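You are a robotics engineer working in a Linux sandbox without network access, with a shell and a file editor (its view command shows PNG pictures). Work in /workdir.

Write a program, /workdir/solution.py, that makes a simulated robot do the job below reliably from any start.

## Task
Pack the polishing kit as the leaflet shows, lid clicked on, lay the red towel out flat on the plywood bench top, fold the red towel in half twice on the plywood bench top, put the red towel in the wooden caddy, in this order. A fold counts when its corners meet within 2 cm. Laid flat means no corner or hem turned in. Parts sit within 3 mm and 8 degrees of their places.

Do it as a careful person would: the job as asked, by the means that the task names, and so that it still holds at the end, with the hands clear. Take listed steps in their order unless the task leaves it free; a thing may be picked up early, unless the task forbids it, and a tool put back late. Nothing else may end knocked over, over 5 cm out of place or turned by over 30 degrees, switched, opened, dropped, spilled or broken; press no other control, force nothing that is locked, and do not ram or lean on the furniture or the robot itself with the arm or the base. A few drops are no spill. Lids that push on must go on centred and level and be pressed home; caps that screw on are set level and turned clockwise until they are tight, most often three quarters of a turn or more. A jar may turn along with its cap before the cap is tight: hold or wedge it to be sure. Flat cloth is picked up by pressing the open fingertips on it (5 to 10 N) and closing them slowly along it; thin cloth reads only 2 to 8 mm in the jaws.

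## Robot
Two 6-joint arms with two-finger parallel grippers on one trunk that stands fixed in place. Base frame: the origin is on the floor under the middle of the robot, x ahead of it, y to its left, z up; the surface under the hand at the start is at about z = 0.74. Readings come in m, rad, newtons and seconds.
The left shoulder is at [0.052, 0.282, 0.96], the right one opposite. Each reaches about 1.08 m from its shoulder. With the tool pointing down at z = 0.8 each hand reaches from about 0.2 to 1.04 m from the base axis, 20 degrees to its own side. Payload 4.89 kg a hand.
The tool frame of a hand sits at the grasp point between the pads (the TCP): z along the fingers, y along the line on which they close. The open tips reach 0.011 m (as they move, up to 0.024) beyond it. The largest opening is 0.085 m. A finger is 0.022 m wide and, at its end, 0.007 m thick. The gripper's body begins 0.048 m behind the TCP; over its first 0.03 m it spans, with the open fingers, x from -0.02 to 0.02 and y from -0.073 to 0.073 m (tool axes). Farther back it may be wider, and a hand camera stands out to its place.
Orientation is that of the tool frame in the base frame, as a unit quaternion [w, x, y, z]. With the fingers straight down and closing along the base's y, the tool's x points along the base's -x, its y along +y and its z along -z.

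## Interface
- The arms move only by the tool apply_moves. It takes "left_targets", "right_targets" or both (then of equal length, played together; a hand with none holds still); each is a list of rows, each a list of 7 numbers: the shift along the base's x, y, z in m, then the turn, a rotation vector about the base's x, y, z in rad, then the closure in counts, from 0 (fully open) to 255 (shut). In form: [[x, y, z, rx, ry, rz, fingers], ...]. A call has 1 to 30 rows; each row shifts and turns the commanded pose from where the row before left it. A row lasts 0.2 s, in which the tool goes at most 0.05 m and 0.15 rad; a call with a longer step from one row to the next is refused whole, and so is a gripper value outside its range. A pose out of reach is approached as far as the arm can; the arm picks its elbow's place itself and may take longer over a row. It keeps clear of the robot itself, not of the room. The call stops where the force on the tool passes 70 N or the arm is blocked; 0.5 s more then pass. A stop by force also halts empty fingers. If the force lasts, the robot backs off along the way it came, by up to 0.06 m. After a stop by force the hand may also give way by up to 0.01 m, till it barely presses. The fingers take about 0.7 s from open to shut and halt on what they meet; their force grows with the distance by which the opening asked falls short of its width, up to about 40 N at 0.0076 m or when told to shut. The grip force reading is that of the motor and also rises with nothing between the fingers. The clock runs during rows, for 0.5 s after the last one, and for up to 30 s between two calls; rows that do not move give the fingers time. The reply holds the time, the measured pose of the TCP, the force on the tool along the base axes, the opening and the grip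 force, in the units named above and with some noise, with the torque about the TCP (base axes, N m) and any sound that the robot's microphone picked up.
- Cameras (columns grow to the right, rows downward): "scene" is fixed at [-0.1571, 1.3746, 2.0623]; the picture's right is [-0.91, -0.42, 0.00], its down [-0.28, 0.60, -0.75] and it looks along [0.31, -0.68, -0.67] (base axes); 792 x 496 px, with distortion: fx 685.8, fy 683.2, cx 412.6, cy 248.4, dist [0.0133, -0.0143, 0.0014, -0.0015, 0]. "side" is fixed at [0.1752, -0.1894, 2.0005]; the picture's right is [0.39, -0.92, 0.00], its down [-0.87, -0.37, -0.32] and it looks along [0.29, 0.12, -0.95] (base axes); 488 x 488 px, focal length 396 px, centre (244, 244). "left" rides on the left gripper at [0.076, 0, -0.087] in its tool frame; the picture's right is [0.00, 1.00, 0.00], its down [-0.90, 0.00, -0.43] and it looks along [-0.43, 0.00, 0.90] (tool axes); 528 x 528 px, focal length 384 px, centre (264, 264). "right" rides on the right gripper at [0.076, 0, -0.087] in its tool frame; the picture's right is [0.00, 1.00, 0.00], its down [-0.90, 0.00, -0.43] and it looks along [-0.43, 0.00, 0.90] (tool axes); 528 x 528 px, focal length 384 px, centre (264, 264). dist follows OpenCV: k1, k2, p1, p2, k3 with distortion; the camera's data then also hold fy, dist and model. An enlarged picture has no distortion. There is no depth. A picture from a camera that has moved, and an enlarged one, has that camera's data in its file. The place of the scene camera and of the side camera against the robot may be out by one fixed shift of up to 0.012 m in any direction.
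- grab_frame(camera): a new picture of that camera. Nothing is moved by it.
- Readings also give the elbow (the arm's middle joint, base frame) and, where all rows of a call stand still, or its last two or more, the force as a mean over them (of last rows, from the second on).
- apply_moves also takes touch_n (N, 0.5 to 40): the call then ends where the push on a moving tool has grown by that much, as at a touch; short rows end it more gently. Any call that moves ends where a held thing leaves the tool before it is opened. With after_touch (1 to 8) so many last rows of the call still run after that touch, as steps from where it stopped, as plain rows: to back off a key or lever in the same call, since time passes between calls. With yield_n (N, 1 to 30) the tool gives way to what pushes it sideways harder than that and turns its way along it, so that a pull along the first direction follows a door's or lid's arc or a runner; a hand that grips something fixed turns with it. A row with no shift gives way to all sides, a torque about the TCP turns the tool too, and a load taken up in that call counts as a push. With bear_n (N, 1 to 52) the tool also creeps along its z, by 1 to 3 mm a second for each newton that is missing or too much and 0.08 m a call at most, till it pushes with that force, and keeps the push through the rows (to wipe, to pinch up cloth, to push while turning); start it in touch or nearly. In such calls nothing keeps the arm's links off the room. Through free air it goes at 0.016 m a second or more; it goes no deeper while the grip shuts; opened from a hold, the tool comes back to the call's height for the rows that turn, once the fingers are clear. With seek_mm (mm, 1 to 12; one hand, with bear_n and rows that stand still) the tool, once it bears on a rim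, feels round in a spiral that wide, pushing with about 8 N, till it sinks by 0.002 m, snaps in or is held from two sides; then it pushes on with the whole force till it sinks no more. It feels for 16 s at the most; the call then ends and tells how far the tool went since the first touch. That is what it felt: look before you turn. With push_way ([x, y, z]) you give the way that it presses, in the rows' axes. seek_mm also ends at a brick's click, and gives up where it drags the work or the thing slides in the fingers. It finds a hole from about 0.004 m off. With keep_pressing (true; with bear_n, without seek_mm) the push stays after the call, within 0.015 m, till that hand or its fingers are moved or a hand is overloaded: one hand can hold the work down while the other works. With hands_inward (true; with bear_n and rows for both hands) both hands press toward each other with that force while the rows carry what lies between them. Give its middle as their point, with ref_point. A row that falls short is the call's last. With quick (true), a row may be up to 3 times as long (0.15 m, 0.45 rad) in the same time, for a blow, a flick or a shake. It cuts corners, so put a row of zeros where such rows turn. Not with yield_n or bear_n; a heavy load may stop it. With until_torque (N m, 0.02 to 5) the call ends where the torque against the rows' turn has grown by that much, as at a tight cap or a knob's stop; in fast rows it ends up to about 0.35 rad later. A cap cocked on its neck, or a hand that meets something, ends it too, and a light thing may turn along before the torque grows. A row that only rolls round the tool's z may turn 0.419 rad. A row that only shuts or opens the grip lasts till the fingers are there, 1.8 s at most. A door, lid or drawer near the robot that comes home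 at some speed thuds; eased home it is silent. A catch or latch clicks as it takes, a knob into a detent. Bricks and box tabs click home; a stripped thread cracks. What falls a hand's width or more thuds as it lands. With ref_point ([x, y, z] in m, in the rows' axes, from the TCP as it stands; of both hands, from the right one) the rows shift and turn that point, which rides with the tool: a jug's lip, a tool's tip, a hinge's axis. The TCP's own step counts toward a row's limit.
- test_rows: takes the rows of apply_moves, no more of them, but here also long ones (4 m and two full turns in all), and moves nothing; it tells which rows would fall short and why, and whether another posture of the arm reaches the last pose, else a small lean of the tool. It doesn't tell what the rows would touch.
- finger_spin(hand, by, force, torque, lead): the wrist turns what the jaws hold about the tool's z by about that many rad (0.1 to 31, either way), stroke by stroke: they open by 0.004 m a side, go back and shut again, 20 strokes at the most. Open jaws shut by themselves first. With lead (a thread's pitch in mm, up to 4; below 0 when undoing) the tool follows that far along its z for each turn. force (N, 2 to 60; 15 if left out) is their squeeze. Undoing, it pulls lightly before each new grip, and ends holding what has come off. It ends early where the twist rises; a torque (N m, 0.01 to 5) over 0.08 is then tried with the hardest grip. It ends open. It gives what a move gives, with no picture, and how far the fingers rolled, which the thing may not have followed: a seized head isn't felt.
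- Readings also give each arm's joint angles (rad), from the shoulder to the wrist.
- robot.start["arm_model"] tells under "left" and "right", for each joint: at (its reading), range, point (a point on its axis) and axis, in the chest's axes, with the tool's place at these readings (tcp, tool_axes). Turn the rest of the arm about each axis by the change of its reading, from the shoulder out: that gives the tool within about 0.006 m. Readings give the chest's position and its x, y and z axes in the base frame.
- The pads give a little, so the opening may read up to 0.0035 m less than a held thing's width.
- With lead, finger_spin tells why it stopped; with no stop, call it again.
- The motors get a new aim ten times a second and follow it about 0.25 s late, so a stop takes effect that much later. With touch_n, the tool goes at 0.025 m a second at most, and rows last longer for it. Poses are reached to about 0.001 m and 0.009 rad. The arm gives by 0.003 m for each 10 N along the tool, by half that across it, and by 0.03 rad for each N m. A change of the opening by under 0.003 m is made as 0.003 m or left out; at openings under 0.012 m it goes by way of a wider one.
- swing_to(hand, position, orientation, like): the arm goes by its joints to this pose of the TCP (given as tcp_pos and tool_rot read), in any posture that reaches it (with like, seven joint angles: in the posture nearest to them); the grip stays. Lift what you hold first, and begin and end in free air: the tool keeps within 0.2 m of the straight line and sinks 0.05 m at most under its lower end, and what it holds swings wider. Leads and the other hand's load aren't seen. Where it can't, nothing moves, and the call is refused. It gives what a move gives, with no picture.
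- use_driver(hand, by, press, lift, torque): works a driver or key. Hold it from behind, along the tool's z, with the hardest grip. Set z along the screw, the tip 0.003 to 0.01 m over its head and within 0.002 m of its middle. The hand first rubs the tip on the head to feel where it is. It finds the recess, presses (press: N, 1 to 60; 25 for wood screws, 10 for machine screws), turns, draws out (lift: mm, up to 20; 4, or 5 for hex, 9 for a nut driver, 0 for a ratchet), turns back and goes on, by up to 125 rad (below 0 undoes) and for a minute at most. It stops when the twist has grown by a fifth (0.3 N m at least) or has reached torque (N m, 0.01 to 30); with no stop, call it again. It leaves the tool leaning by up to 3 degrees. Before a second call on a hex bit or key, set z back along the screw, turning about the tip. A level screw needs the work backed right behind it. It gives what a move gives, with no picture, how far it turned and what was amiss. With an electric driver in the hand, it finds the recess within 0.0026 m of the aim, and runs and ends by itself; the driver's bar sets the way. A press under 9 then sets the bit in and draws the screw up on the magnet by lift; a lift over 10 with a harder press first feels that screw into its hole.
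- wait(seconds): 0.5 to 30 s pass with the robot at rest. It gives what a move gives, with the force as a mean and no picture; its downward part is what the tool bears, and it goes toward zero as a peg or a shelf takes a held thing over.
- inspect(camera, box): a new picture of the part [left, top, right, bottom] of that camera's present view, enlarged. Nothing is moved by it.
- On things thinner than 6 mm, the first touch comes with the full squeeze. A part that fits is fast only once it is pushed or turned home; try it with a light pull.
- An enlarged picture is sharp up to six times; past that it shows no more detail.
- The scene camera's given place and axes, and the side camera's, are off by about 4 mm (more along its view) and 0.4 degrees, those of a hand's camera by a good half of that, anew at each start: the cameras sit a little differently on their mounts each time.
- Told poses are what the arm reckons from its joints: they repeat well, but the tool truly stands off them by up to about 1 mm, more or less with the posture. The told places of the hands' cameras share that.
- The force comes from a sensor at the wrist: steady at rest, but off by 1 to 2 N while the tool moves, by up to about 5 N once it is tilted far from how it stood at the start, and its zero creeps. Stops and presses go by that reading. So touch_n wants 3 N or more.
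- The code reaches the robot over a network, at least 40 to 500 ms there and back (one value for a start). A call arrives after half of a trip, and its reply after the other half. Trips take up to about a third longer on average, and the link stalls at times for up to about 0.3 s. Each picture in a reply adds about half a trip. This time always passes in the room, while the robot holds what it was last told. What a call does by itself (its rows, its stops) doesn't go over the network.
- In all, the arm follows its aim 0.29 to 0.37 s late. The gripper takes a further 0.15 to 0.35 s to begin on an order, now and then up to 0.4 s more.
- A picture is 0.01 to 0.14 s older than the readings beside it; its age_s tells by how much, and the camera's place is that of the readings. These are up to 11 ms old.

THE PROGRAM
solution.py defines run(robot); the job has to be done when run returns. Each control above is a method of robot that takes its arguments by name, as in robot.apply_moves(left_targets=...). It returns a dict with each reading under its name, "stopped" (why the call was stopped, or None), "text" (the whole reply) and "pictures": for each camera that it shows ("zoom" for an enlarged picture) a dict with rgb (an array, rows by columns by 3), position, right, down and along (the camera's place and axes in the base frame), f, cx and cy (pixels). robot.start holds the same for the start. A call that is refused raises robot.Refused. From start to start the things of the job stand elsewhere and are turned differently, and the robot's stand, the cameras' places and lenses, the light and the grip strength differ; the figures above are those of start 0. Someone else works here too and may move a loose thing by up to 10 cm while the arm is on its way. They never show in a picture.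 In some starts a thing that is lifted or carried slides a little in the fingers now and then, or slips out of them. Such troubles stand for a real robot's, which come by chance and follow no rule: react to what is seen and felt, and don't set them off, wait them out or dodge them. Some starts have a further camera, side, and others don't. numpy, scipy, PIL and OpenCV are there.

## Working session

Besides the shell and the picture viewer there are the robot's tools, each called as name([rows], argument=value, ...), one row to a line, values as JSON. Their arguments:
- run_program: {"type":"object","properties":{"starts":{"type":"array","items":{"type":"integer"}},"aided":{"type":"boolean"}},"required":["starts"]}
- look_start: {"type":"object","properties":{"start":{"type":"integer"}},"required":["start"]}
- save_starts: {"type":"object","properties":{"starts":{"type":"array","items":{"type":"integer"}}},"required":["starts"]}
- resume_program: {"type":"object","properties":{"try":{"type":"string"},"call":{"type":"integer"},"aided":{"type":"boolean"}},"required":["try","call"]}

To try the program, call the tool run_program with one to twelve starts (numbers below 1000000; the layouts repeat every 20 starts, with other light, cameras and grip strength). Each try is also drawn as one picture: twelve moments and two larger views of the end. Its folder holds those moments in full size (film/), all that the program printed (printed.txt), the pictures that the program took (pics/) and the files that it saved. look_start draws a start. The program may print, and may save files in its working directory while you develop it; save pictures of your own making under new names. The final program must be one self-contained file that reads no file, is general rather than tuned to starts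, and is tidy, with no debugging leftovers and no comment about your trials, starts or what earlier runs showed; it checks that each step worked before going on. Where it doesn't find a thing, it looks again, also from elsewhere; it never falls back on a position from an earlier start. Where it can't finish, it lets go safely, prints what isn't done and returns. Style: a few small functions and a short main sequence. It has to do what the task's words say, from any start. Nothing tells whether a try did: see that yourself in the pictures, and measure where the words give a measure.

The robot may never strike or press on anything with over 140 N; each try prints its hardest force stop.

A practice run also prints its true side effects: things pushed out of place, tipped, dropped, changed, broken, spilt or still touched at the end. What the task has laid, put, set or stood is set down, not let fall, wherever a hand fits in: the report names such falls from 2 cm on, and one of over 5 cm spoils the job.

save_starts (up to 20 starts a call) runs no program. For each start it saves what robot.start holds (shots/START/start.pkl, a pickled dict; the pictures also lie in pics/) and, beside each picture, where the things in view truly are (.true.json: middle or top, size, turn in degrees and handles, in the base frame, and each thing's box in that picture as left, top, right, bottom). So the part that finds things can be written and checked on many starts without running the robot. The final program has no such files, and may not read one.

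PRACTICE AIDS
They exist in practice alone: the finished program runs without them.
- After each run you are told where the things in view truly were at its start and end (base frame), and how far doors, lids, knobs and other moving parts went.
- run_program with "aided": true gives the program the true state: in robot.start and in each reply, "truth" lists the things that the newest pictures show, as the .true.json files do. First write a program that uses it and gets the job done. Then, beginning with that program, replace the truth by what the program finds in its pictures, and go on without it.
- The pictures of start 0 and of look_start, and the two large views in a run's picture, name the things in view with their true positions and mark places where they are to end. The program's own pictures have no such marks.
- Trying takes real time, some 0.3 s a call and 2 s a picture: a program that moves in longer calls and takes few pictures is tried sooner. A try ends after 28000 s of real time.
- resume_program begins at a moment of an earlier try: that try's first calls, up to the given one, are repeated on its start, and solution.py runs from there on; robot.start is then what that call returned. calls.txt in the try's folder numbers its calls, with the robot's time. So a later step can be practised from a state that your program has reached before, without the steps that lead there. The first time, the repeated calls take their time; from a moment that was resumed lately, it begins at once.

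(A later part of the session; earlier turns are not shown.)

View /workdir/tmp/sheet.png

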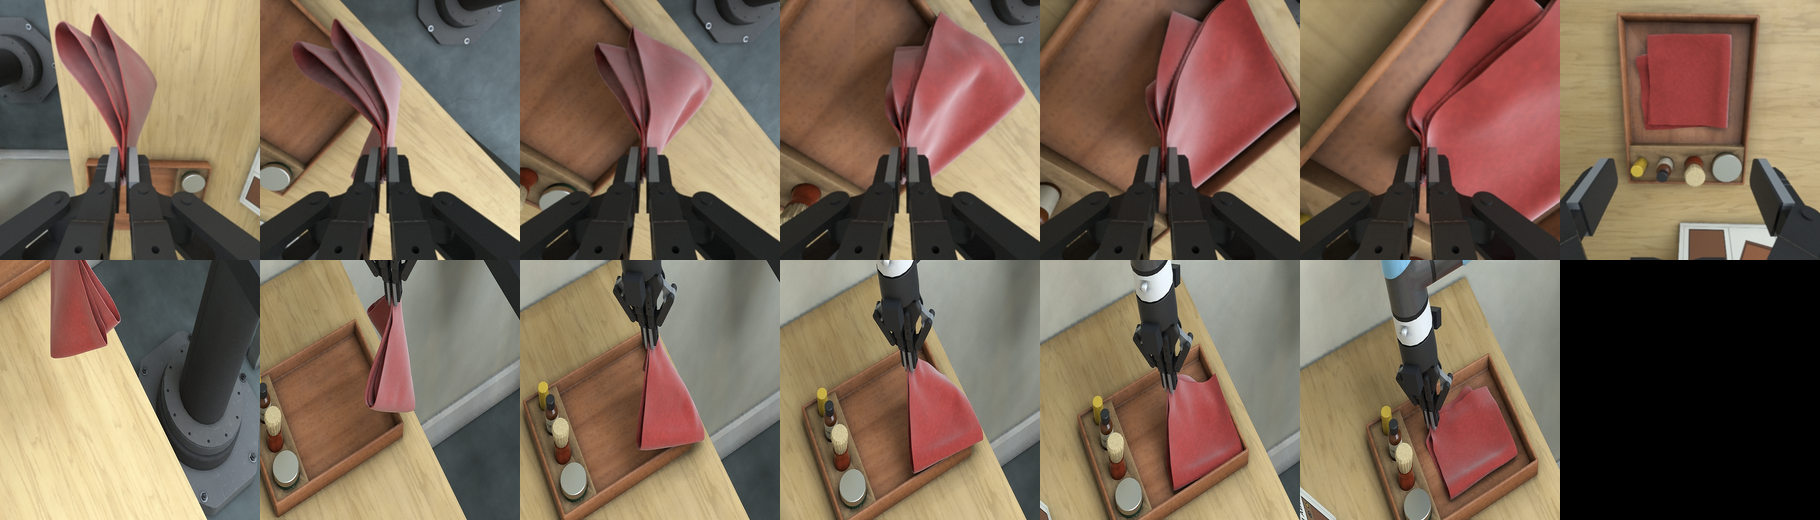

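```bash
cd /workdir; wc -l src/*.py; cat src/e_fold.py
```

```text
  284 src/a_motion.py
  244 src/b_vision.py
  371 src/c_kit.py
  244 src/d_towel.py
  256 src/e_fold.py
   42 src/f_main.py
 1441 total
# ---------------------------------------------------------------- folding

OVERHANG = 0.021                            # much more, and the hem hangs down
GAP = 0.004                                 # between the bench's edge and the finger under the hem
FALL = 0.0205                               # how far beyond the fingertips a hem lands
CREEP = 0.004                               # carrying draws the upper half this far back from the corners
TILTS = (1.0, 0.9, 0.8, 0.7, 0.6, 0.5)
CLOSING = (0.065, 0.04, 0.012, 0.0)         # openings by which the jaws shut on a hem


def corners_of(outline):
    """The corners of a four-sided outline that lies about square to the bench: [near, far][right, left]."""
    middle, *halves = box_of(outline)
    ahead, aside = sorted(halves, key=lambda half: -abs(unit(half)[0]))
    axes = np.array([ahead * np.sign(ahead[0]), aside * np.sign(aside[1])])
    local = (outline - middle) @ np.linalg.inv(axes)
    sides = [[np.polyfit(*local[(sign * local[:, axis] > 0.6) & (abs(local[:, 1 - axis]) < 0.8)][:, [1 - axis, axis]].T, 1)
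              for sign in (-1, 1)] for axis in (0, 1)]
    return middle + np.array([[np.linalg.solve([[1, -end[0]], [-side[0], 1]], [end[1], side[1]])
                               for side in sides[1]] for end in sides[0]]) @ axes


def find_front(view, outline, guess):
    """The x of the bench's near edge on both sides of the towel."""
    cell, corner = 0.0005, np.array([guess - 0.03, outline[:, 1].min() - 0.05])
    size = (120, int((np.ptp(outline[:, 1]) + 0.1) / cell))
    warmth = view.chart(view.tint[..., 1] + view.tint[..., 2], corner, size, cell)
    profile = np.median(np.c_[warmth[:, :80], warmth[:, -80:]], axis=1)
    return corner[0] + cell * ndimage.gaussian_filter1d(np.exp(profile), 2, order=1).argmax()


def tilted(point, yaw, lean, tilt, width=0.0):
    """The pose with the fingertips about this point and the hand then tipped to point forward."""
    turn = Rotation.from_rotvec([0, -tilt, 0]) * Rotation.from_euler("ZY", (yaw, lean))
    return posed(point, (0, 0, tip_reach(width)), turn.as_euler("ZYX"))


def see_folded(job, folds):
    """The corners of the towel, which must lie as the neat rectangle that so many folds give."""
    size = TOWEL / np.array([(1, 1), (1, 2), (2, 2)][folds])
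    outline, view = see_towel(job, RIGHT, job.room.home() - 0.02 * AHEAD, size[0] + 0.06)
    tw('FOLDS %d' % folds, outline)  #D
    sides = 2 * np.linalg.norm(box_of(outline)[1:], axis=1)
    if np.abs(sides - size).max() > 0.025 or area_of(outline) < 0.88 * sides.prod():
        raise Trouble("the towel does not lie neatly")
    if not folds:
        job.room.front = find_front(view, outline, job.room.front)
        note('front', np.array([job.room.front - job.true_front]))  #D
    return corners_of(outline)


def shove(job, spot, goal, turn):
    """Slide and turn the towel under the open fingertips of the right hand."""
    drag(job, {RIGHT: [posed(at(xy, 0.004), (0, 0, tip_reach(OPEN)), (yaw, 0, 0))
                       for xy, yaw in [(spot, -turn / 2), (goal, turn / 2)]]}, OPEN, 8)


def slide_out(job, corners):
    """Slide the towel until its near side stands out over the bench's edge; give its corners.

    That side droops, so its place is reckoned from the far one. The cloth is always drawn, never pushed.
    """
    goal = np.array([job.room.front - OVERHANG + 0.003 * job.room.setbacks + TOWEL, job.room.home()[1]])
    for _ in range(4):
        near, far = corners
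        if (np.abs(far.mean(axis=0) - goal) < (0.003, 0.015)).all() and np.ptp(far[:, 0]) < 0.006:
            return corners
        side = unit(far[1] - far[0])
        inward = far[:, 0].mean() > goal[0]
        back = TOWEL - 0.065 if inward else 0.06
        shove(job, far.mean(axis=0) + back * across(side), goal - (back + 0.002 * inward) * AHEAD, np.arcsin(side[0]))
        outline, _ = see_towel(job, RIGHT, goal - TOWEL / 2 * AHEAD, TOWEL + 0.03)
        corners = corners_of(outline)
        tw('slid', outline); note('overhang', job.room.front + TOWEL - corners[1, :, 0], 'true', (job.true_front - np.sort(true_corners()[:, 0])).clip(-0.1))  #D
    raise Trouble("the towel does not slide to the bench's edge")


def scoop(room, y, out, angles, tilt):
    """Poses that bring one finger under the hem that stands so far out at this y, raise it and shut the jaws on it.

    The stations are the lower fingertip's distance from the bench's edge, its height, the opening and the tilt.
    """
    low = max(0.016 - OPEN * np.sin(tilt), -0.04)
    stations = [(0, 0.07, OPEN, 0), (out + 0.012, 0.03, OPEN, tilt), (out + 0.012, low, OPEN, tilt),
                (GAP, low, OPEN, tilt), *[(GAP, 0.004, width, tilt) for width in (OPEN, *CLOSING)]]
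    return [tilted(at((room.front - back + width / 2 * np.cos(tip), y), height + width / 2 * np.sin(tip)),
                   *angles, tip, width) for back, height, width, tip in stations]


def take_hem(job, paths, layers):
    """From over the hem, scoop it up and grip it by its faces."""
    arms = job.arms
    arms.lead({hand: poses[1:4] for hand, poses in paths.items()}, step=0.015, rest=1)
    arms.move({hand: poses[4:-1] for hand, poses in paths.items()}, step=0.005, width=(OPEN, *CLOSING[:-1]))
    for _ in range(3):
        if arms.move({hand: poses[-1:] for hand, poses in paths.items()}, step=0.004, width=0.0):
            break
    rel('shut', job)  #D
    if not all(0.5 * layers * LAYER < arms.width(hand) < layers * LAYER + 0.0025 for hand in paths):
        arms.jaws(list(paths), 0.03, rows=2)
        arms.move({hand: poses[1::-1] for hand, poses in paths.items()}, step=0.012)
        raise Trouble("the hem does not lie flat between the fingers")


def arc(start, goal, angles, tilt, back):
    """Poses that carry the hem, which is held at the start, over to the goal; the hand tips from `tilt` to `back`."""
    top = np.linalg.norm(goal - start) / 2 - 0.025
    return [tilted(at(start + share * (goal - start), 0.014 + height * top), *angles, tip) for share, height, tip in
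            [(0.02, 0.1, tilt), (0.4, 0.92, 0.2), (0.5, 1, 0), (0.6, 0.92, 0), (0.82, 0.42, back), (0.92, 0.18, back),
             (0.96, 0.1, back), (1, 0, back)]]


def sight_corners(job, corners, ahead):
    """For each hand, the towel's near (-1) or far (1) corner as its camera shows it, or else as it is expected."""
    cell, half, free, seen = 0.0005, 24, 36, {}
    rows, columns = np.indices((2 * half + 1,) * 2) - half
    for hand, corner in zip((RIGHT, LEFT), corners):
        view, cloth = job.look(hand), (ahead * rows < 0) & (SIDE[hand] * columns < 0)
        chart = view.chart(view.shares["towel"], corner - (half + free) * cell, (2 * (half + free) + 1,) * 2, cell)
        weights = np.float32(cloth / cloth.sum() - 3 * ~cloth / (~cloth).sum())
        score, where = peak(cv2.matchTemplate(chart, weights, cv2.TM_CCORR))
        note("corner" if ahead > 0 else "near", float(score), (where - free) * cell)  #D
        seen[hand] = corner + (where - free) * cell * (score > 0.6)
    return seen


def plan_fold(job, corners):
    """For each hand, the poses that take up its near corner and those that lay it on the far one."""
    room, (near, far) = job.room, corners
    apart = near[1, 1] - near[0, 1] - 0.04
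    starts = {hand: np.array([room.front - GAP, near[:, 1].mean() + SIDE[hand] * apart / 2]) for hand in HANDS}
    goals = {hand: far.mean(axis=0) + SIDE[hand] * apart / 2 * unit(far[1] - far[0]) - FALL * AHEAD for hand in HANDS}
    wide = apart > 0.2
    for back, tilt, leans in product((-0.3, 0), TILTS, [(0, 0), (0.3, 0)] if wide else [(-0.3, -0.3), (-0.1, -0.5)]):
        angles = {hand: (-SIDE[hand] * np.pi / 2, lean) for hand, lean in zip(HANDS, leans)}
        taking = {hand: scoop(room, starts[hand][1], OVERHANG, angles[hand], tilt) for hand in HANDS}
        laying = {hand: arc(starts[hand], goals[hand], angles[hand], tilt, back) for hand in HANDS}
        if (min(room.clearance(hand, pose, 0.02) for hand in HANDS for pose in laying[hand]) > 0
                and job.arms.reaches({hand: taking[hand] + laying[hand] for hand in HANDS})):
            note('fold', back, tilt, leans)  #D
            return taking, laying
    raise Trouble("the towel lies out of reach")


def fold(job, folds):
    """Carry the near side of the towel, which has so many folds as yet, over onto the far one."""
    arms, corners = job.arms, slide_out(job, see_folded(job, folds))
    taking, laying = plan_fold(job, corners)
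    arms.park(RIGHT)
    mark(job)  #D
    arms.travel({hand: poses[0] for hand, poses in taking.items()}, 0.1, width=OPEN, rest=2)
    near = sight_corners(job, corners[0], -1)
    take_hem(job, taking, 2 ** folds)
    arms.lead({hand: poses[:-2] for hand, poses in laying.items()}, step=0.012, rest=2)
    far = sight_corners(job, corners[1], 1)
    note("true", *(true_corners()[job.ref[1][2:], :2] - corners[1]))  #D
    free = [LEFT] if folds else HANDS       # on the right, the first fold leaves no corners
    aside = np.mean([far[hand][1] - near[hand][1] - (laying[hand][-1] - laying[hand][0])[1] for hand in free])
    shifts = {hand: np.array([far[hand][0] - expected[0], aside]) + CREEP * folds
              for hand, expected in zip((RIGHT, LEFT), corners[1])}
    arms.lead({hand: [shifted(pose, np.r_[shifts[hand], 0]) for pose in poses[-2:]] for hand, poses in laying.items()},
              step=0.012, rest=1)
    rel('down', job)  #D
    sweep_off(job, HANDS, AHEAD)
    arms.move({hand: [shifted(arms.pose(hand), [0, 0.06 * SIDE[hand], 0.05])] for hand in HANDS})
    arms.park(*HANDS)


def turn_towel(job, folds, angle):
    """Turn the folded towel on the bench."""
    shove(job, see_folded(job, folds).mean(axis=(0, 1)), job.room.home(), angle)


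def sweep_off(job, hands, way):
    """Let go of a hem, moving on so that it falls forward."""
    arms = job.arms
    arms.jaws(hands, 0.014, rows=2)
    arms.move({hand: [shifted(arms.pose(hand), np.r_[0.013 * way, 0.013])] for hand in hands}, step=0.006, width=0.04)
    arms.move({hand: [shifted(arms.pose(hand), np.r_[0.01 * way, 0.04])] for hand in hands}, step=0.01)


# ---------------------------------------------------------------- stowing

PEAK = 0.028                                # how far the four corners stand out over the bench's edge
SLING = 0.2                                 # how far the folded towel hangs below the fingertips


def slide_corners_out(job):
    """Slide the folded towel, which lies with its four corners toward the robot, out to the edge; give their y."""
    middle = job.room.home()
    goal = np.array([job.room.front - PEAK + 0.003 * job.room.setbacks, middle[1]])
    for _ in range(5):
        outline, _ = see_towel(job, RIGHT, middle, 0.27)
        near, _, _, far = sorted(corners_of(outline).reshape(4, 2), key=lambda corner: corner[0])
        way, middle = unit(far - near), goal + DIAGONAL / 4 * AHEAD
        tw('FOLDS 2', outline); note("diamond", near - goal, way)  #D
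        if (np.abs(near - goal) < (0.003, 0.015)).all() and abs(way[1]) < 0.08:
            return near[1]
        shove(job, near + 0.1 * way, goal + 0.1 * AHEAD, -bearing(way))
    raise Trouble("the towel does not slide to the bench's edge")


def rate_layings(room):
    """Ways of laying the towel along a diagonal of the tray: (worth, angles for taking it, poses, direction)."""
    stations = [(-0.135, SLING + 0.04), (-0.125, SLING + 0.003), (-0.1, SLING - 0.008), (-0.07, SLING - 0.033),
                (0.04, 0.06), (0.078, 0.014)]
    for quarter, sense, lean, tilt in product(range(-4, 5), (-1, 1), LEANS, (0.3, 0.15, 0, -0.15, -0.3)):
        yaw = room.caddy[2] + (quarter + 0.5) * np.pi / 2
        way = sense * across(heading(yaw))
        if abs(yaw) < 2.2:
            turn = Rotation.from_rotvec(tilt * np.r_[across(way), 0]) * Rotation.from_euler("ZY", (yaw, lean))
            poses = [posed(at(from_caddy(room.caddy, TRAY) + ahead * way, TRAY_FLOOR + height), (0, 0, tip_reach(0.0)),
                           turn.as_euler("ZYX")) for ahead, height in stations]
            past_parts = way @ across(heading(room.caddy[2])) < 0
            worth = (min(0.015, *(room.clearance(RIGHT, pose, 0.03) for pose in poses)) - 0.004 * past_parts
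                     - 0.02 * abs(lean) - 0.01 * abs(tilt - 0.3) - 0.001 * abs(yaw - sense * np.pi / 2))
            yield worth, (sense * np.pi / 2, lean), poses, way


def plan_laying(job):
    for worth, angles, poses, way in sorted(rate_layings(job.room), key=lambda option: -option[0])[:40]:
        if job.arms.reaches({RIGHT: [shifted(poses[0], 0.06 * UP), *poses]}):
            note('stow', float(worth), way, poses[-1][3:])  #D
            return angles, poses, way
    raise Trouble("the caddy's tray is out of reach")


def stow(job):
    """Take the folded towel by its four corners and lay it in the caddy's tray."""
    arms, room = job.arms, job.room
    spot = np.array([room.front - GAP, slide_corners_out(job)])
    mark(job)  #D
    survey(job)
    angles, laying, way = plan_laying(job)
    scoops = {tilt: {RIGHT: scoop(room, spot[1], PEAK, angles, tilt)} for tilt in TILTS}
    tilt = next((tilt for tilt in TILTS if arms.reaches(scoops[tilt])), TILTS[-1])
    arms.travel({RIGHT: scoops[tilt][RIGHT][0]}, 0.1, width=OPEN)
    take_hem(job, scoops[tilt], 4)
    arms.lead({RIGHT: [tilted(at(spot + ahead * AHEAD, height), *angles, tip) for ahead, height, tip in
                       [(0.005, 0.025, tilt), (0.1, 0.16, 0.2), (0.16, SLING + 0.03, 0), (0.16, SLING + 0.1, 0)]]},
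              step=0.015)
    rel('hang %.1f' % tilt, job)  #D
    arms.lead({RIGHT: [shifted(laying[0], 0.06 * UP), laying[0]]}, step=0.02, rest=4)
    snap(job)  #D
    arms.lead({RIGHT: laying[1:]}, step=0.012)
    sweep_off(job, [RIGHT], way)


def check_tray(job):
    """Make sure that the towel lies folded within the tray."""
    outline = outline_in(look_down(job, RIGHT, from_caddy(job.room.caddy, TRAY), 0.26), 0.008)
    tw('TRAY', outline); note(to_caddy(job.room.caddy, true_corners()[:, :2].mean(axis=0)))  #D
    if outline is None or np.abs(to_caddy(job.room.caddy, outline) - TRAY).max() > 0.12:
        raise Trouble("the towel does not lie within the tray")
    if abs(area_of(outline) / TOWEL ** 2 - 0.26) > 0.03:
        raise Trouble("the towel has not stayed folded")
```

```bash
cd /workdir; cat src/a_motion.py; cat src/f_main.py; cat dev.sh final.sh; cat exp.py; cat exp2.py
```

```text
"""Pack the polishing kit, spread the red towel, fold it twice and lay it in the caddy.

A pose is [x, y, z, yaw, pitch, roll] of a TCP in the base frame; at zero angles the fingers point
down and close along y. Lengths are in metres, angles in radians.
"""
from dataclasses import dataclass, field
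from itertools import product

import cv2
import numpy as np
from scipy import ndimage
from scipy.optimize import least_squares
from scipy.spatial.transform import Rotation

LEFT, RIGHT = HANDS = ("left", "right")
SIDE, OTHER = {LEFT: 1, RIGHT: -1}, {LEFT: RIGHT, RIGHT: LEFT}
DOWN = Rotation.from_quat([0, 1, 0, 0])
UP = np.array([0.0, 0.0, 1.0])
AHEAD, ASIDE = np.eye(2)
BENCH = 0.74
OPEN = 0.085
LENS = np.array([0.076, 0.0, -0.087])       # hand camera, in the tool frame
PARKED = {LEFT: (0.36, 0.46, 1.05, 0, 0, 0), RIGHT: (0.40, -0.30, 1.05, 0, 0, 0)}


class Trouble(Exception):
    """A step did not work."""


# ---------------------------------------------------------------- geometry

def unit(v):
    return np.asarray(v, float) / np.linalg.norm(v)


def across(v):
    """The level vector a quarter turn to the left of v."""
    return np.array([-v[1], v[0]])


def heading(angle):
    return np.array([np.cos(angle), np.sin(angle)])


def bearing(v):
    return np.arctan2(v[1], v[0])


def at(xy, height=0.0):
    """The point at this height over the bench."""
    return np.array([xy[0], xy[1], BENCH + height])


def attitude(angles):
    return Rotation.from_euler("ZYX", angles) * DOWN


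def posed(point, offset, angles):
    """The pose that brings a point of the tool frame (offset) to a point of the base frame."""
    return np.r_[point - attitude(angles).apply(np.array(offset, float)), angles]


def shifted(pose, shift):
    return np.r_[pose[:3] + shift, pose[3:]]


def steps_along(poses):
    """The shift and the turn from each pose to the next."""
    turns = attitude(poses[:, 3:])
    return np.c_[np.diff(poses[:, :3], axis=0), (turns[1:] * turns[:-1].inv()).as_rotvec()]


def tip_reach(width):
    """How far the fingertips stand beyond the TCP at this opening."""
    return np.sqrt(0.0575 ** 2 - (width / 2 - 0.0055) ** 2) - 0.033


def arm_balls(hand, pose):
    """Spare reach of the arm at this pose, and balls (x, y, z, radius) that cover wrist and forearm."""
    along = attitude(pose[3:]).apply(UP)
    shoulder = np.array([0.06, 0.42 * SIDE[hand], 0.96])
    third = pose[:3] - 0.242 * along
    span = third - shoulder
    swing = bearing(span) + SIDE[hand] * np.arcsin(min(1, 0.134 / np.hypot(*span[:2])))
    normal = np.r_[across(heading(swing)), 0]
    back = -unit(np.cross(along, normal))
    second = third + 0.1 * back
    first = second + 0.134 * SIDE[hand] * normal
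    stretch = np.linalg.norm(first - shoulder)
    elbow = (shoulder + first) / 2 + np.sqrt(max(0, 0.167 - stretch ** 2 / 4)) * np.cross(unit(first - shoulder), normal)
    centres = [third, second + 0.02 * back, first + 0.015 * SIDE[hand] * normal, *np.linspace(first, elbow, 5)[1:]]
    return 0.817 - stretch, np.c_[centres, [0.06] * 7]


# ---------------------------------------------------------------- motion

class Arms:
    """Moves the hands along waypoints, always starting from where they are measured to be."""

    def __init__(self, robot):
        self.robot = robot
        self.now = robot.start
        self.clicked = False
        self.asked = {hand: OPEN if self.width(hand) > 0.08 else 0.0 for hand in HANDS}

    def pose(self, hand):
        turn = Rotation.from_quat(np.roll(self.now[hand + "_tool_rot"], -1))
        return np.r_[self.now[hand + "_tcp_pos"], (turn * DOWN.inv()).as_euler("ZYX")]

    def width(self, hand):
        return self.now[hand + "_grip_width"]

    def force(self, hand):
        return np.array(self.now[hand + "_force"])

    def send(self, steps, widths, **options):
        """Play steps and openings for each hand; tell whether all of them ran."""
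        rows = {hand + "_targets": np.c_[steps[hand], 255 * (1 - np.array(widths[hand]) / OPEN)].tolist()
                for hand in steps}
        for first in range(0, len(next(iter(rows.values()))), 30):
            chunk = {name: part[first:first + 30] for name, part in rows.items()}
            self.now = self.robot.apply_moves(**chunk, **options)
            self.clicked |= any(line.startswith("heard") and ("snap" in line or "click" in line)
                                for line in self.now["text"].splitlines())
            if self.now["stopped"]:
                return False
        return True

    def move(self, paths, step=0.04, width=None, rest=0, **options):
        """Lead the hands together through their waypoints, at most `step` a row.

        One width is taken up at once; with one for each waypoint, the jaws keep pace with the hands.
        """
        tracks, progress = {hand: [self.pose(hand)] for hand in paths}, []
        for done, goals in enumerate(zip(*paths.values())):
            legs = [np.array(goal, float) - tracks[hand][-1] for hand, goal in zip(paths, goals)]
            count = 1 + int(max(max(np.linalg.norm(leg[:3]) / step,
                                    np.abs(leg[3:]).sum() / min(0.14, 6 * step + 0.02)) for leg in legs))
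            shares = np.arange(1, count + 1) / count
            progress += list(done + shares)
            for hand, leg in zip(paths, legs):
                tracks[hand] += list(tracks[hand][-1] + np.outer(shares, leg))
        steps, widths = {}, {}
        for hand, track in tracks.items():
            steps[hand] = steps_along(np.array(track + track[-1:] * rest))
            marks = np.r_[self.asked[hand], width] if np.ndim(width) else [self.asked[hand] if width is None else width]
            widths[hand] = np.interp(progress + progress[-1:] * rest, range(len(marks)), marks)
            self.asked[hand] = marks[-1]
        return self.send(steps, widths, **options)

    def lead(self, paths, **options):
        """Move, and make sure that the hands get there."""
        if not self.move(paths, **options) or not self.stand_at({hand: path[-1] for hand, path in paths.items()}):
            note("miss", *[self.pose(hand)[:3] - poses[-1][:3] for hand, poses in paths.items()], [l[:130] for l in self.now["text"].splitlines() if "short" in l])  #D
            raise Trouble(self.now["stopped"] or "a hand does not get to its place")

    def stand_at(self, poses):
        return all(np.linalg.norm(self.pose(hand)[:3] - pose[:3]) < 0.007 for hand, pose in poses.items())

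    def reaches(self, paths):
        """Whether the arms can get through these waypoints."""
        rows = {}
        for hand, path in paths.items():
            steps = steps_along(np.array([self.pose(hand), *path]))
            rows[hand + "_targets"] = np.c_[steps, np.zeros(len(steps))].tolist()
        return "short" not in self.robot.test_rows(**rows)["text"]

    def go(self, hand, *waypoints, **options):
        return self.move({hand: waypoints}, **options)

    def settle(self, hand, pose):
        """Correct the last fraction of a millimetre; tell whether the pose is reached."""
        for _ in range(3):
            if np.linalg.norm(self.pose(hand)[:2] - pose[:2]) < 0.0004:
                break
            self.go(hand, pose, step=0.01, rest=1)
        return np.linalg.norm(self.pose(hand)[:3] - pose[:3]) < 0.003

    def jaws(self, hands, width, rows=1, **options):
        """Change the opening evenly over some rows while the hands stand still."""
        widths = {hand: np.linspace(self.asked[hand], width, rows + 1)[1:] for hand in hands}
        self.asked.update(dict.fromkeys(hands, width))
        return self.send({hand: np.zeros((rows, 6)) for hand in hands}, widths, **options)

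    def raise_by(self, hands, height, **options):
        return self.move({hand: [shifted(self.pose(hand), height * UP)] for hand in hands}, **options)

    def travel(self, goals, over=0.12, **options):
        """Rise until the TCPs are `over` the bench, cross, and come down to the goals."""
        paths = {}
        for hand, goal in goals.items():
            ends = [self.pose(hand), np.array(goal, float)]
            paths[hand] = [shifted(end, max(0, BENCH + over - end[2]) * UP) for end in ends] + ends[1:]
        there = self.move(paths, **options) and self.stand_at(goals)
        if not there: note("travel", [l[:150] for l in self.now["text"].splitlines() if "short" in l])  #D
        return there

    def park(self, *hands):
        if not self.stand_at({hand: PARKED[hand] for hand in hands}):
            self.travel({hand: PARKED[hand] for hand in hands}, 0.15, width=OPEN)


# ---------------------------------------------------------------- keeping clear

CADDY_HALF = np.array([0.118, 0.155])
CADDY_TOP, BLOCK_TOP, SOCKET_FLOOR, TRAY_FLOOR = 0.030, 0.027, 0.012, 0.005
BLOCK_EDGE, SOCKET_ROW = 0.075, 0.112       # across the caddy, from its middle
TRAY = (0.0, -0.037)


def to_caddy(caddy, xy):
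    along = heading(caddy[2])
    return (xy - caddy[:2]) @ np.c_[along, across(along)]


def from_caddy(caddy, xy):
    along = heading(caddy[2])
    return caddy[:2] + np.asarray(xy) @ np.array([along, across(along)])


def hand_balls(pose, width):
    """Balls (x, y, z, radius) that cover fingers, gripper and camera; the fingertips come first."""
    half, tip = width / 2, tip_reach(width)
    balls = [(x, side * y, z, radius) for x, y, z, radius in [
        (-0.008, half + 0.004, tip - 0.004, 0.004), (0.008, half + 0.004, tip - 0.004, 0.004),
        (0, half + 0.004, tip - 0.022, 0.011), (0, half + 0.012, tip - 0.045, 0.016),
        (0, 0.05, -0.065, 0.024)] for side in (-1, 1)]
    balls = np.array(balls + [(0, 0, -0.07, 0.025), (0, 0, -0.12, 0.045), (0.085, 0, -0.1, 0.03)])
    return np.c_[pose[:3] + attitude(pose[3:]).apply(balls[:, :3]), balls[:, 3]]


@dataclass
class Room:
    """What has been seen of the surroundings."""
    front: float = 0.3                      # x of the bench's near edge
    wall: float = -0.58                     # y of the bench's right edge, where the wall begins
    leaflet: float = 0.8                    # x of the leaflet's foot
    caddy: np.ndarray = None                # x, y, yaw
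    places: dict = field(default_factory=dict)      # for each part, its foot and its axis
    towel: list = field(default_factory=list)       # points that the towel covers
    setbacks: int = 0                       # after each one, the hand looks and reaches a little differently

    def level(self, xy):
        """The height of what a thing at this place rests on."""
        if self.caddy is None or (np.abs(local := to_caddy(self.caddy, xy[:2])) > CADDY_HALF).any():
            return 0.0
        return BLOCK_TOP if local[1] > BLOCK_EDGE else TRAY_FLOOR

    def home(self):
        """Where the flat towel's middle is in good reach of both hands and clear of the caddy."""
        corners = from_caddy(self.caddy, CADDY_HALF * list(product((-1, 1), repeat=2)))
        return np.array([self.front + 0.2, max(0.04, corners[:, 1].max() + 0.2)])

    def obstacles(self, points, ignore=()):
        """For each low obstacle, the points' level distance from it and their height over it."""
        local = to_caddy(self.caddy, points[:, :2])
        outside = (np.abs(local) - CADDY_HALF).max(axis=1)
        inside = np.minimum(-outside - 0.008, BLOCK_EDGE - local[:, 1])
        found = [] if "caddy" in ignore else [(np.maximum(outside, inside), points[:, 2] - BENCH - CADDY_TOP)]
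        for part, (foot, axis) in self.places.items():
            if part not in ignore:
                along = np.clip((points[:, :2] - foot[:2]) @ axis[:2], 0, part.height)
                aside = np.linalg.norm(points[:, :2] - foot[:2] - np.outer(along, axis[:2]), axis=1)
                top = foot[2] + (part.height if axis[2] > 0.5 else part.radius)
                found.append((aside - part.radius, points[:, 2] - top))
        return found

    def clearance(self, hand, pose, width, ignore=()):
        """The least room left to hand and wrist at this pose; spare reach counts as room too."""
        spare, arm = arm_balls(hand, pose)
        balls = np.r_[hand_balls(pose, width), arm]
        x, y, z, radius = balls.T
        gaps = [y - self.wall, 0.8 * (self.leaflet - x) + 0.58 * (z - BENCH), np.where(radius > 0.02, z - BENCH, 1)]
        gaps += [np.maximum(aside, above) for aside, above in self.obstacles(balls, ignore)]
        return min(spare - 0.005, (np.array(gaps) - radius).min())

    def best_pose(self, hand, options, width, ignore=(), enough=0.02):
        """Of (pose, cost) options, the cheapest one that leaves room; and its worth."""
        worths = [min(self.clearance(hand, pose, width, ignore), enough) - cost for pose, cost in options]
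        best = np.argmax([worth + 0.002 * np.sin(self.setbacks * (pose[3] + 1))
                          for worth, (pose, _) in zip(worths, options)])
        return options[best][0], worths[best]




# ---------------------------------------------------------------- the job

def persist(job, step, *details):
    """Do a step on the towel; after a mishap, let go and begin it again."""
    for job.room.setbacks in range(3):
        try:
            return step(job, *details)
        except Trouble as trouble:
            if job.room.setbacks == 2:
                raise
            print("Trying again:", trouble)
            clear_hands(job)


def clear_hands(job):
    """Set down what the hands hold of the towel, and take them out of the way."""
    arms = job.arms
    holding = [hand for hand in HANDS if 0.0006 < arms.width(hand) < 0.012 and arms.asked[hand] == 0]
    if holding:
        arms.move({hand: [np.r_[max(arms.pose(hand)[0], job.room.front + 0.05), arms.pose(hand)[1], BENCH + 0.07,
                                arms.pose(hand)[3:]]] for hand in holding}, step=0.012, touch_n=8)
        arms.jaws(holding, 0.04, rows=4)
    arms.park(*HANDS)


def run(robot):
    job = Job(robot)
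    begin(job)  #D
    steps = [("pack the kit", lambda: pack_kit(job)),
             ("lay the towel flat", lambda: persist(job, spread)),
             ("fold the towel", lambda: (persist(job, fold, 0), persist(job, turn_towel, 1, np.pi / 2))),
             ("fold it again", lambda: (persist(job, fold, 1), persist(job, turn_towel, 2, 0.75 * np.pi))),
             ("put it in the caddy", lambda: (persist(job, stow), check_tray(job)))]
    for done, (_, step) in enumerate(steps):
        try:
            step()
        except (Trouble, robot.Refused) as trouble:
            print(f"Stopped: {trouble}. Not done: " + "; ".join(name for name, _ in steps[done:]))
            break
    clear_hands(job)
#!/bin/bash
cd /workdir; cat src/[a-y]_*.py devlib.py ${1:-exp.py} > solution.py; python -m pyflakes solution.py 2>/dev/null; python -c "import ast;ast.parse(open('solution.py').read())"
#!/bin/bash
cd /workdir; python - <<'P'
import glob
parts=[''.join(l for l in open(f) if not l.rstrip().endswith('#D')).strip('\n') for f in sorted(glob.glob('src/[a-y]_*.py'))]
open('solution.py','w').write('\n\n\n'.join(parts)+'\n')
P
python -c "import ast;ast.parse(open('solution.py').read())"; wc -l solution.py
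def begin(job):
    tr=job.robot.start.get('truth'); b=thing(tr,'plywood bench top','top') if tr else None
    job.true_front=b['top'][0]-0.35 if b else 0
main=run
def run(robot):
    import re
    main(Spy(robot))
    L=open('log.txt').read().split('\n')
    builtins.print('spreads',sum('spread' in l for l in L),'slides',sum(' slid open' in l for l in L),'gaps',*[re.search(r'(FOLDS \d|TRAY)',l).group()[-1]+':'+re.search(r'GAP (\d+)',l).group(1) for l in L if re.search('(FOLDS [12]|TRAY).*GAP',l)])
VAR=dict(pick=lambda way,tilt,lean: way[1]<0 and way[0]>0 and abs(tilt-0.15)<0.02, over=0)
def run(robot):
    job=resumed(robot); arms=job.arms; room=job.room
    spot = np.array([room.front - GAP, slide_corners_out(job)]); mark(job)
    opts=sorted([o for o in rate_layings(room) if VAR['pick'](o[3],-np.sign(o[1][0])*o[2][0][5],o[1][1])],key=lambda o:-o[0])
    _,angles,laying,way=next(o for o in opts if arms.reaches({RIGHT:o[2]})); note('way',way,laying[0][3:])
    scoops = {tilt: {RIGHT: scoop(room, spot[1], PEAK, angles, tilt)} for tilt in TILTS}
    tilt = next((tilt for tilt in TILTS if arms.reaches(scoops[tilt])), TILTS[-1])
    arms.travel({RIGHT: scoops[tilt][RIGHT][0]}, 0.1, width=OPEN)
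    take_hem(job, scoops[tilt], 4)
    arms.lead({RIGHT: [tilted(at(spot + ahead * AHEAD, height), *angles, tip) for ahead, height, tip in
                       [(0.005, 0.025, tilt), (0.1, 0.16, 0.2), (0.16, SLING + 0.03, 0), (0.16, SLING + 0.1, 0)]]}, step=0.015,rest=2)
    job.look(); snap(job,0.35)
    arms.lead({RIGHT: [shifted(laying[0], 0.06 * UP), laying[0]]}, step=0.02, rest=4)
    job.look(); snap(job,0.35)
    for p in (laying[1:4],[0.6*laying[3]+0.4*laying[4]],[0.25*laying[3]+0.75*laying[4]],laying[4:]):
        arms.lead({RIGHT: p}, step=0.012); job.look(); snap(job,0.35)
    sweep_off(job, [RIGHT], way); check_tray(job)
    builtins.print(*[l for l in open('log.txt') if 'TRAY' in l or 'way' in l])
```

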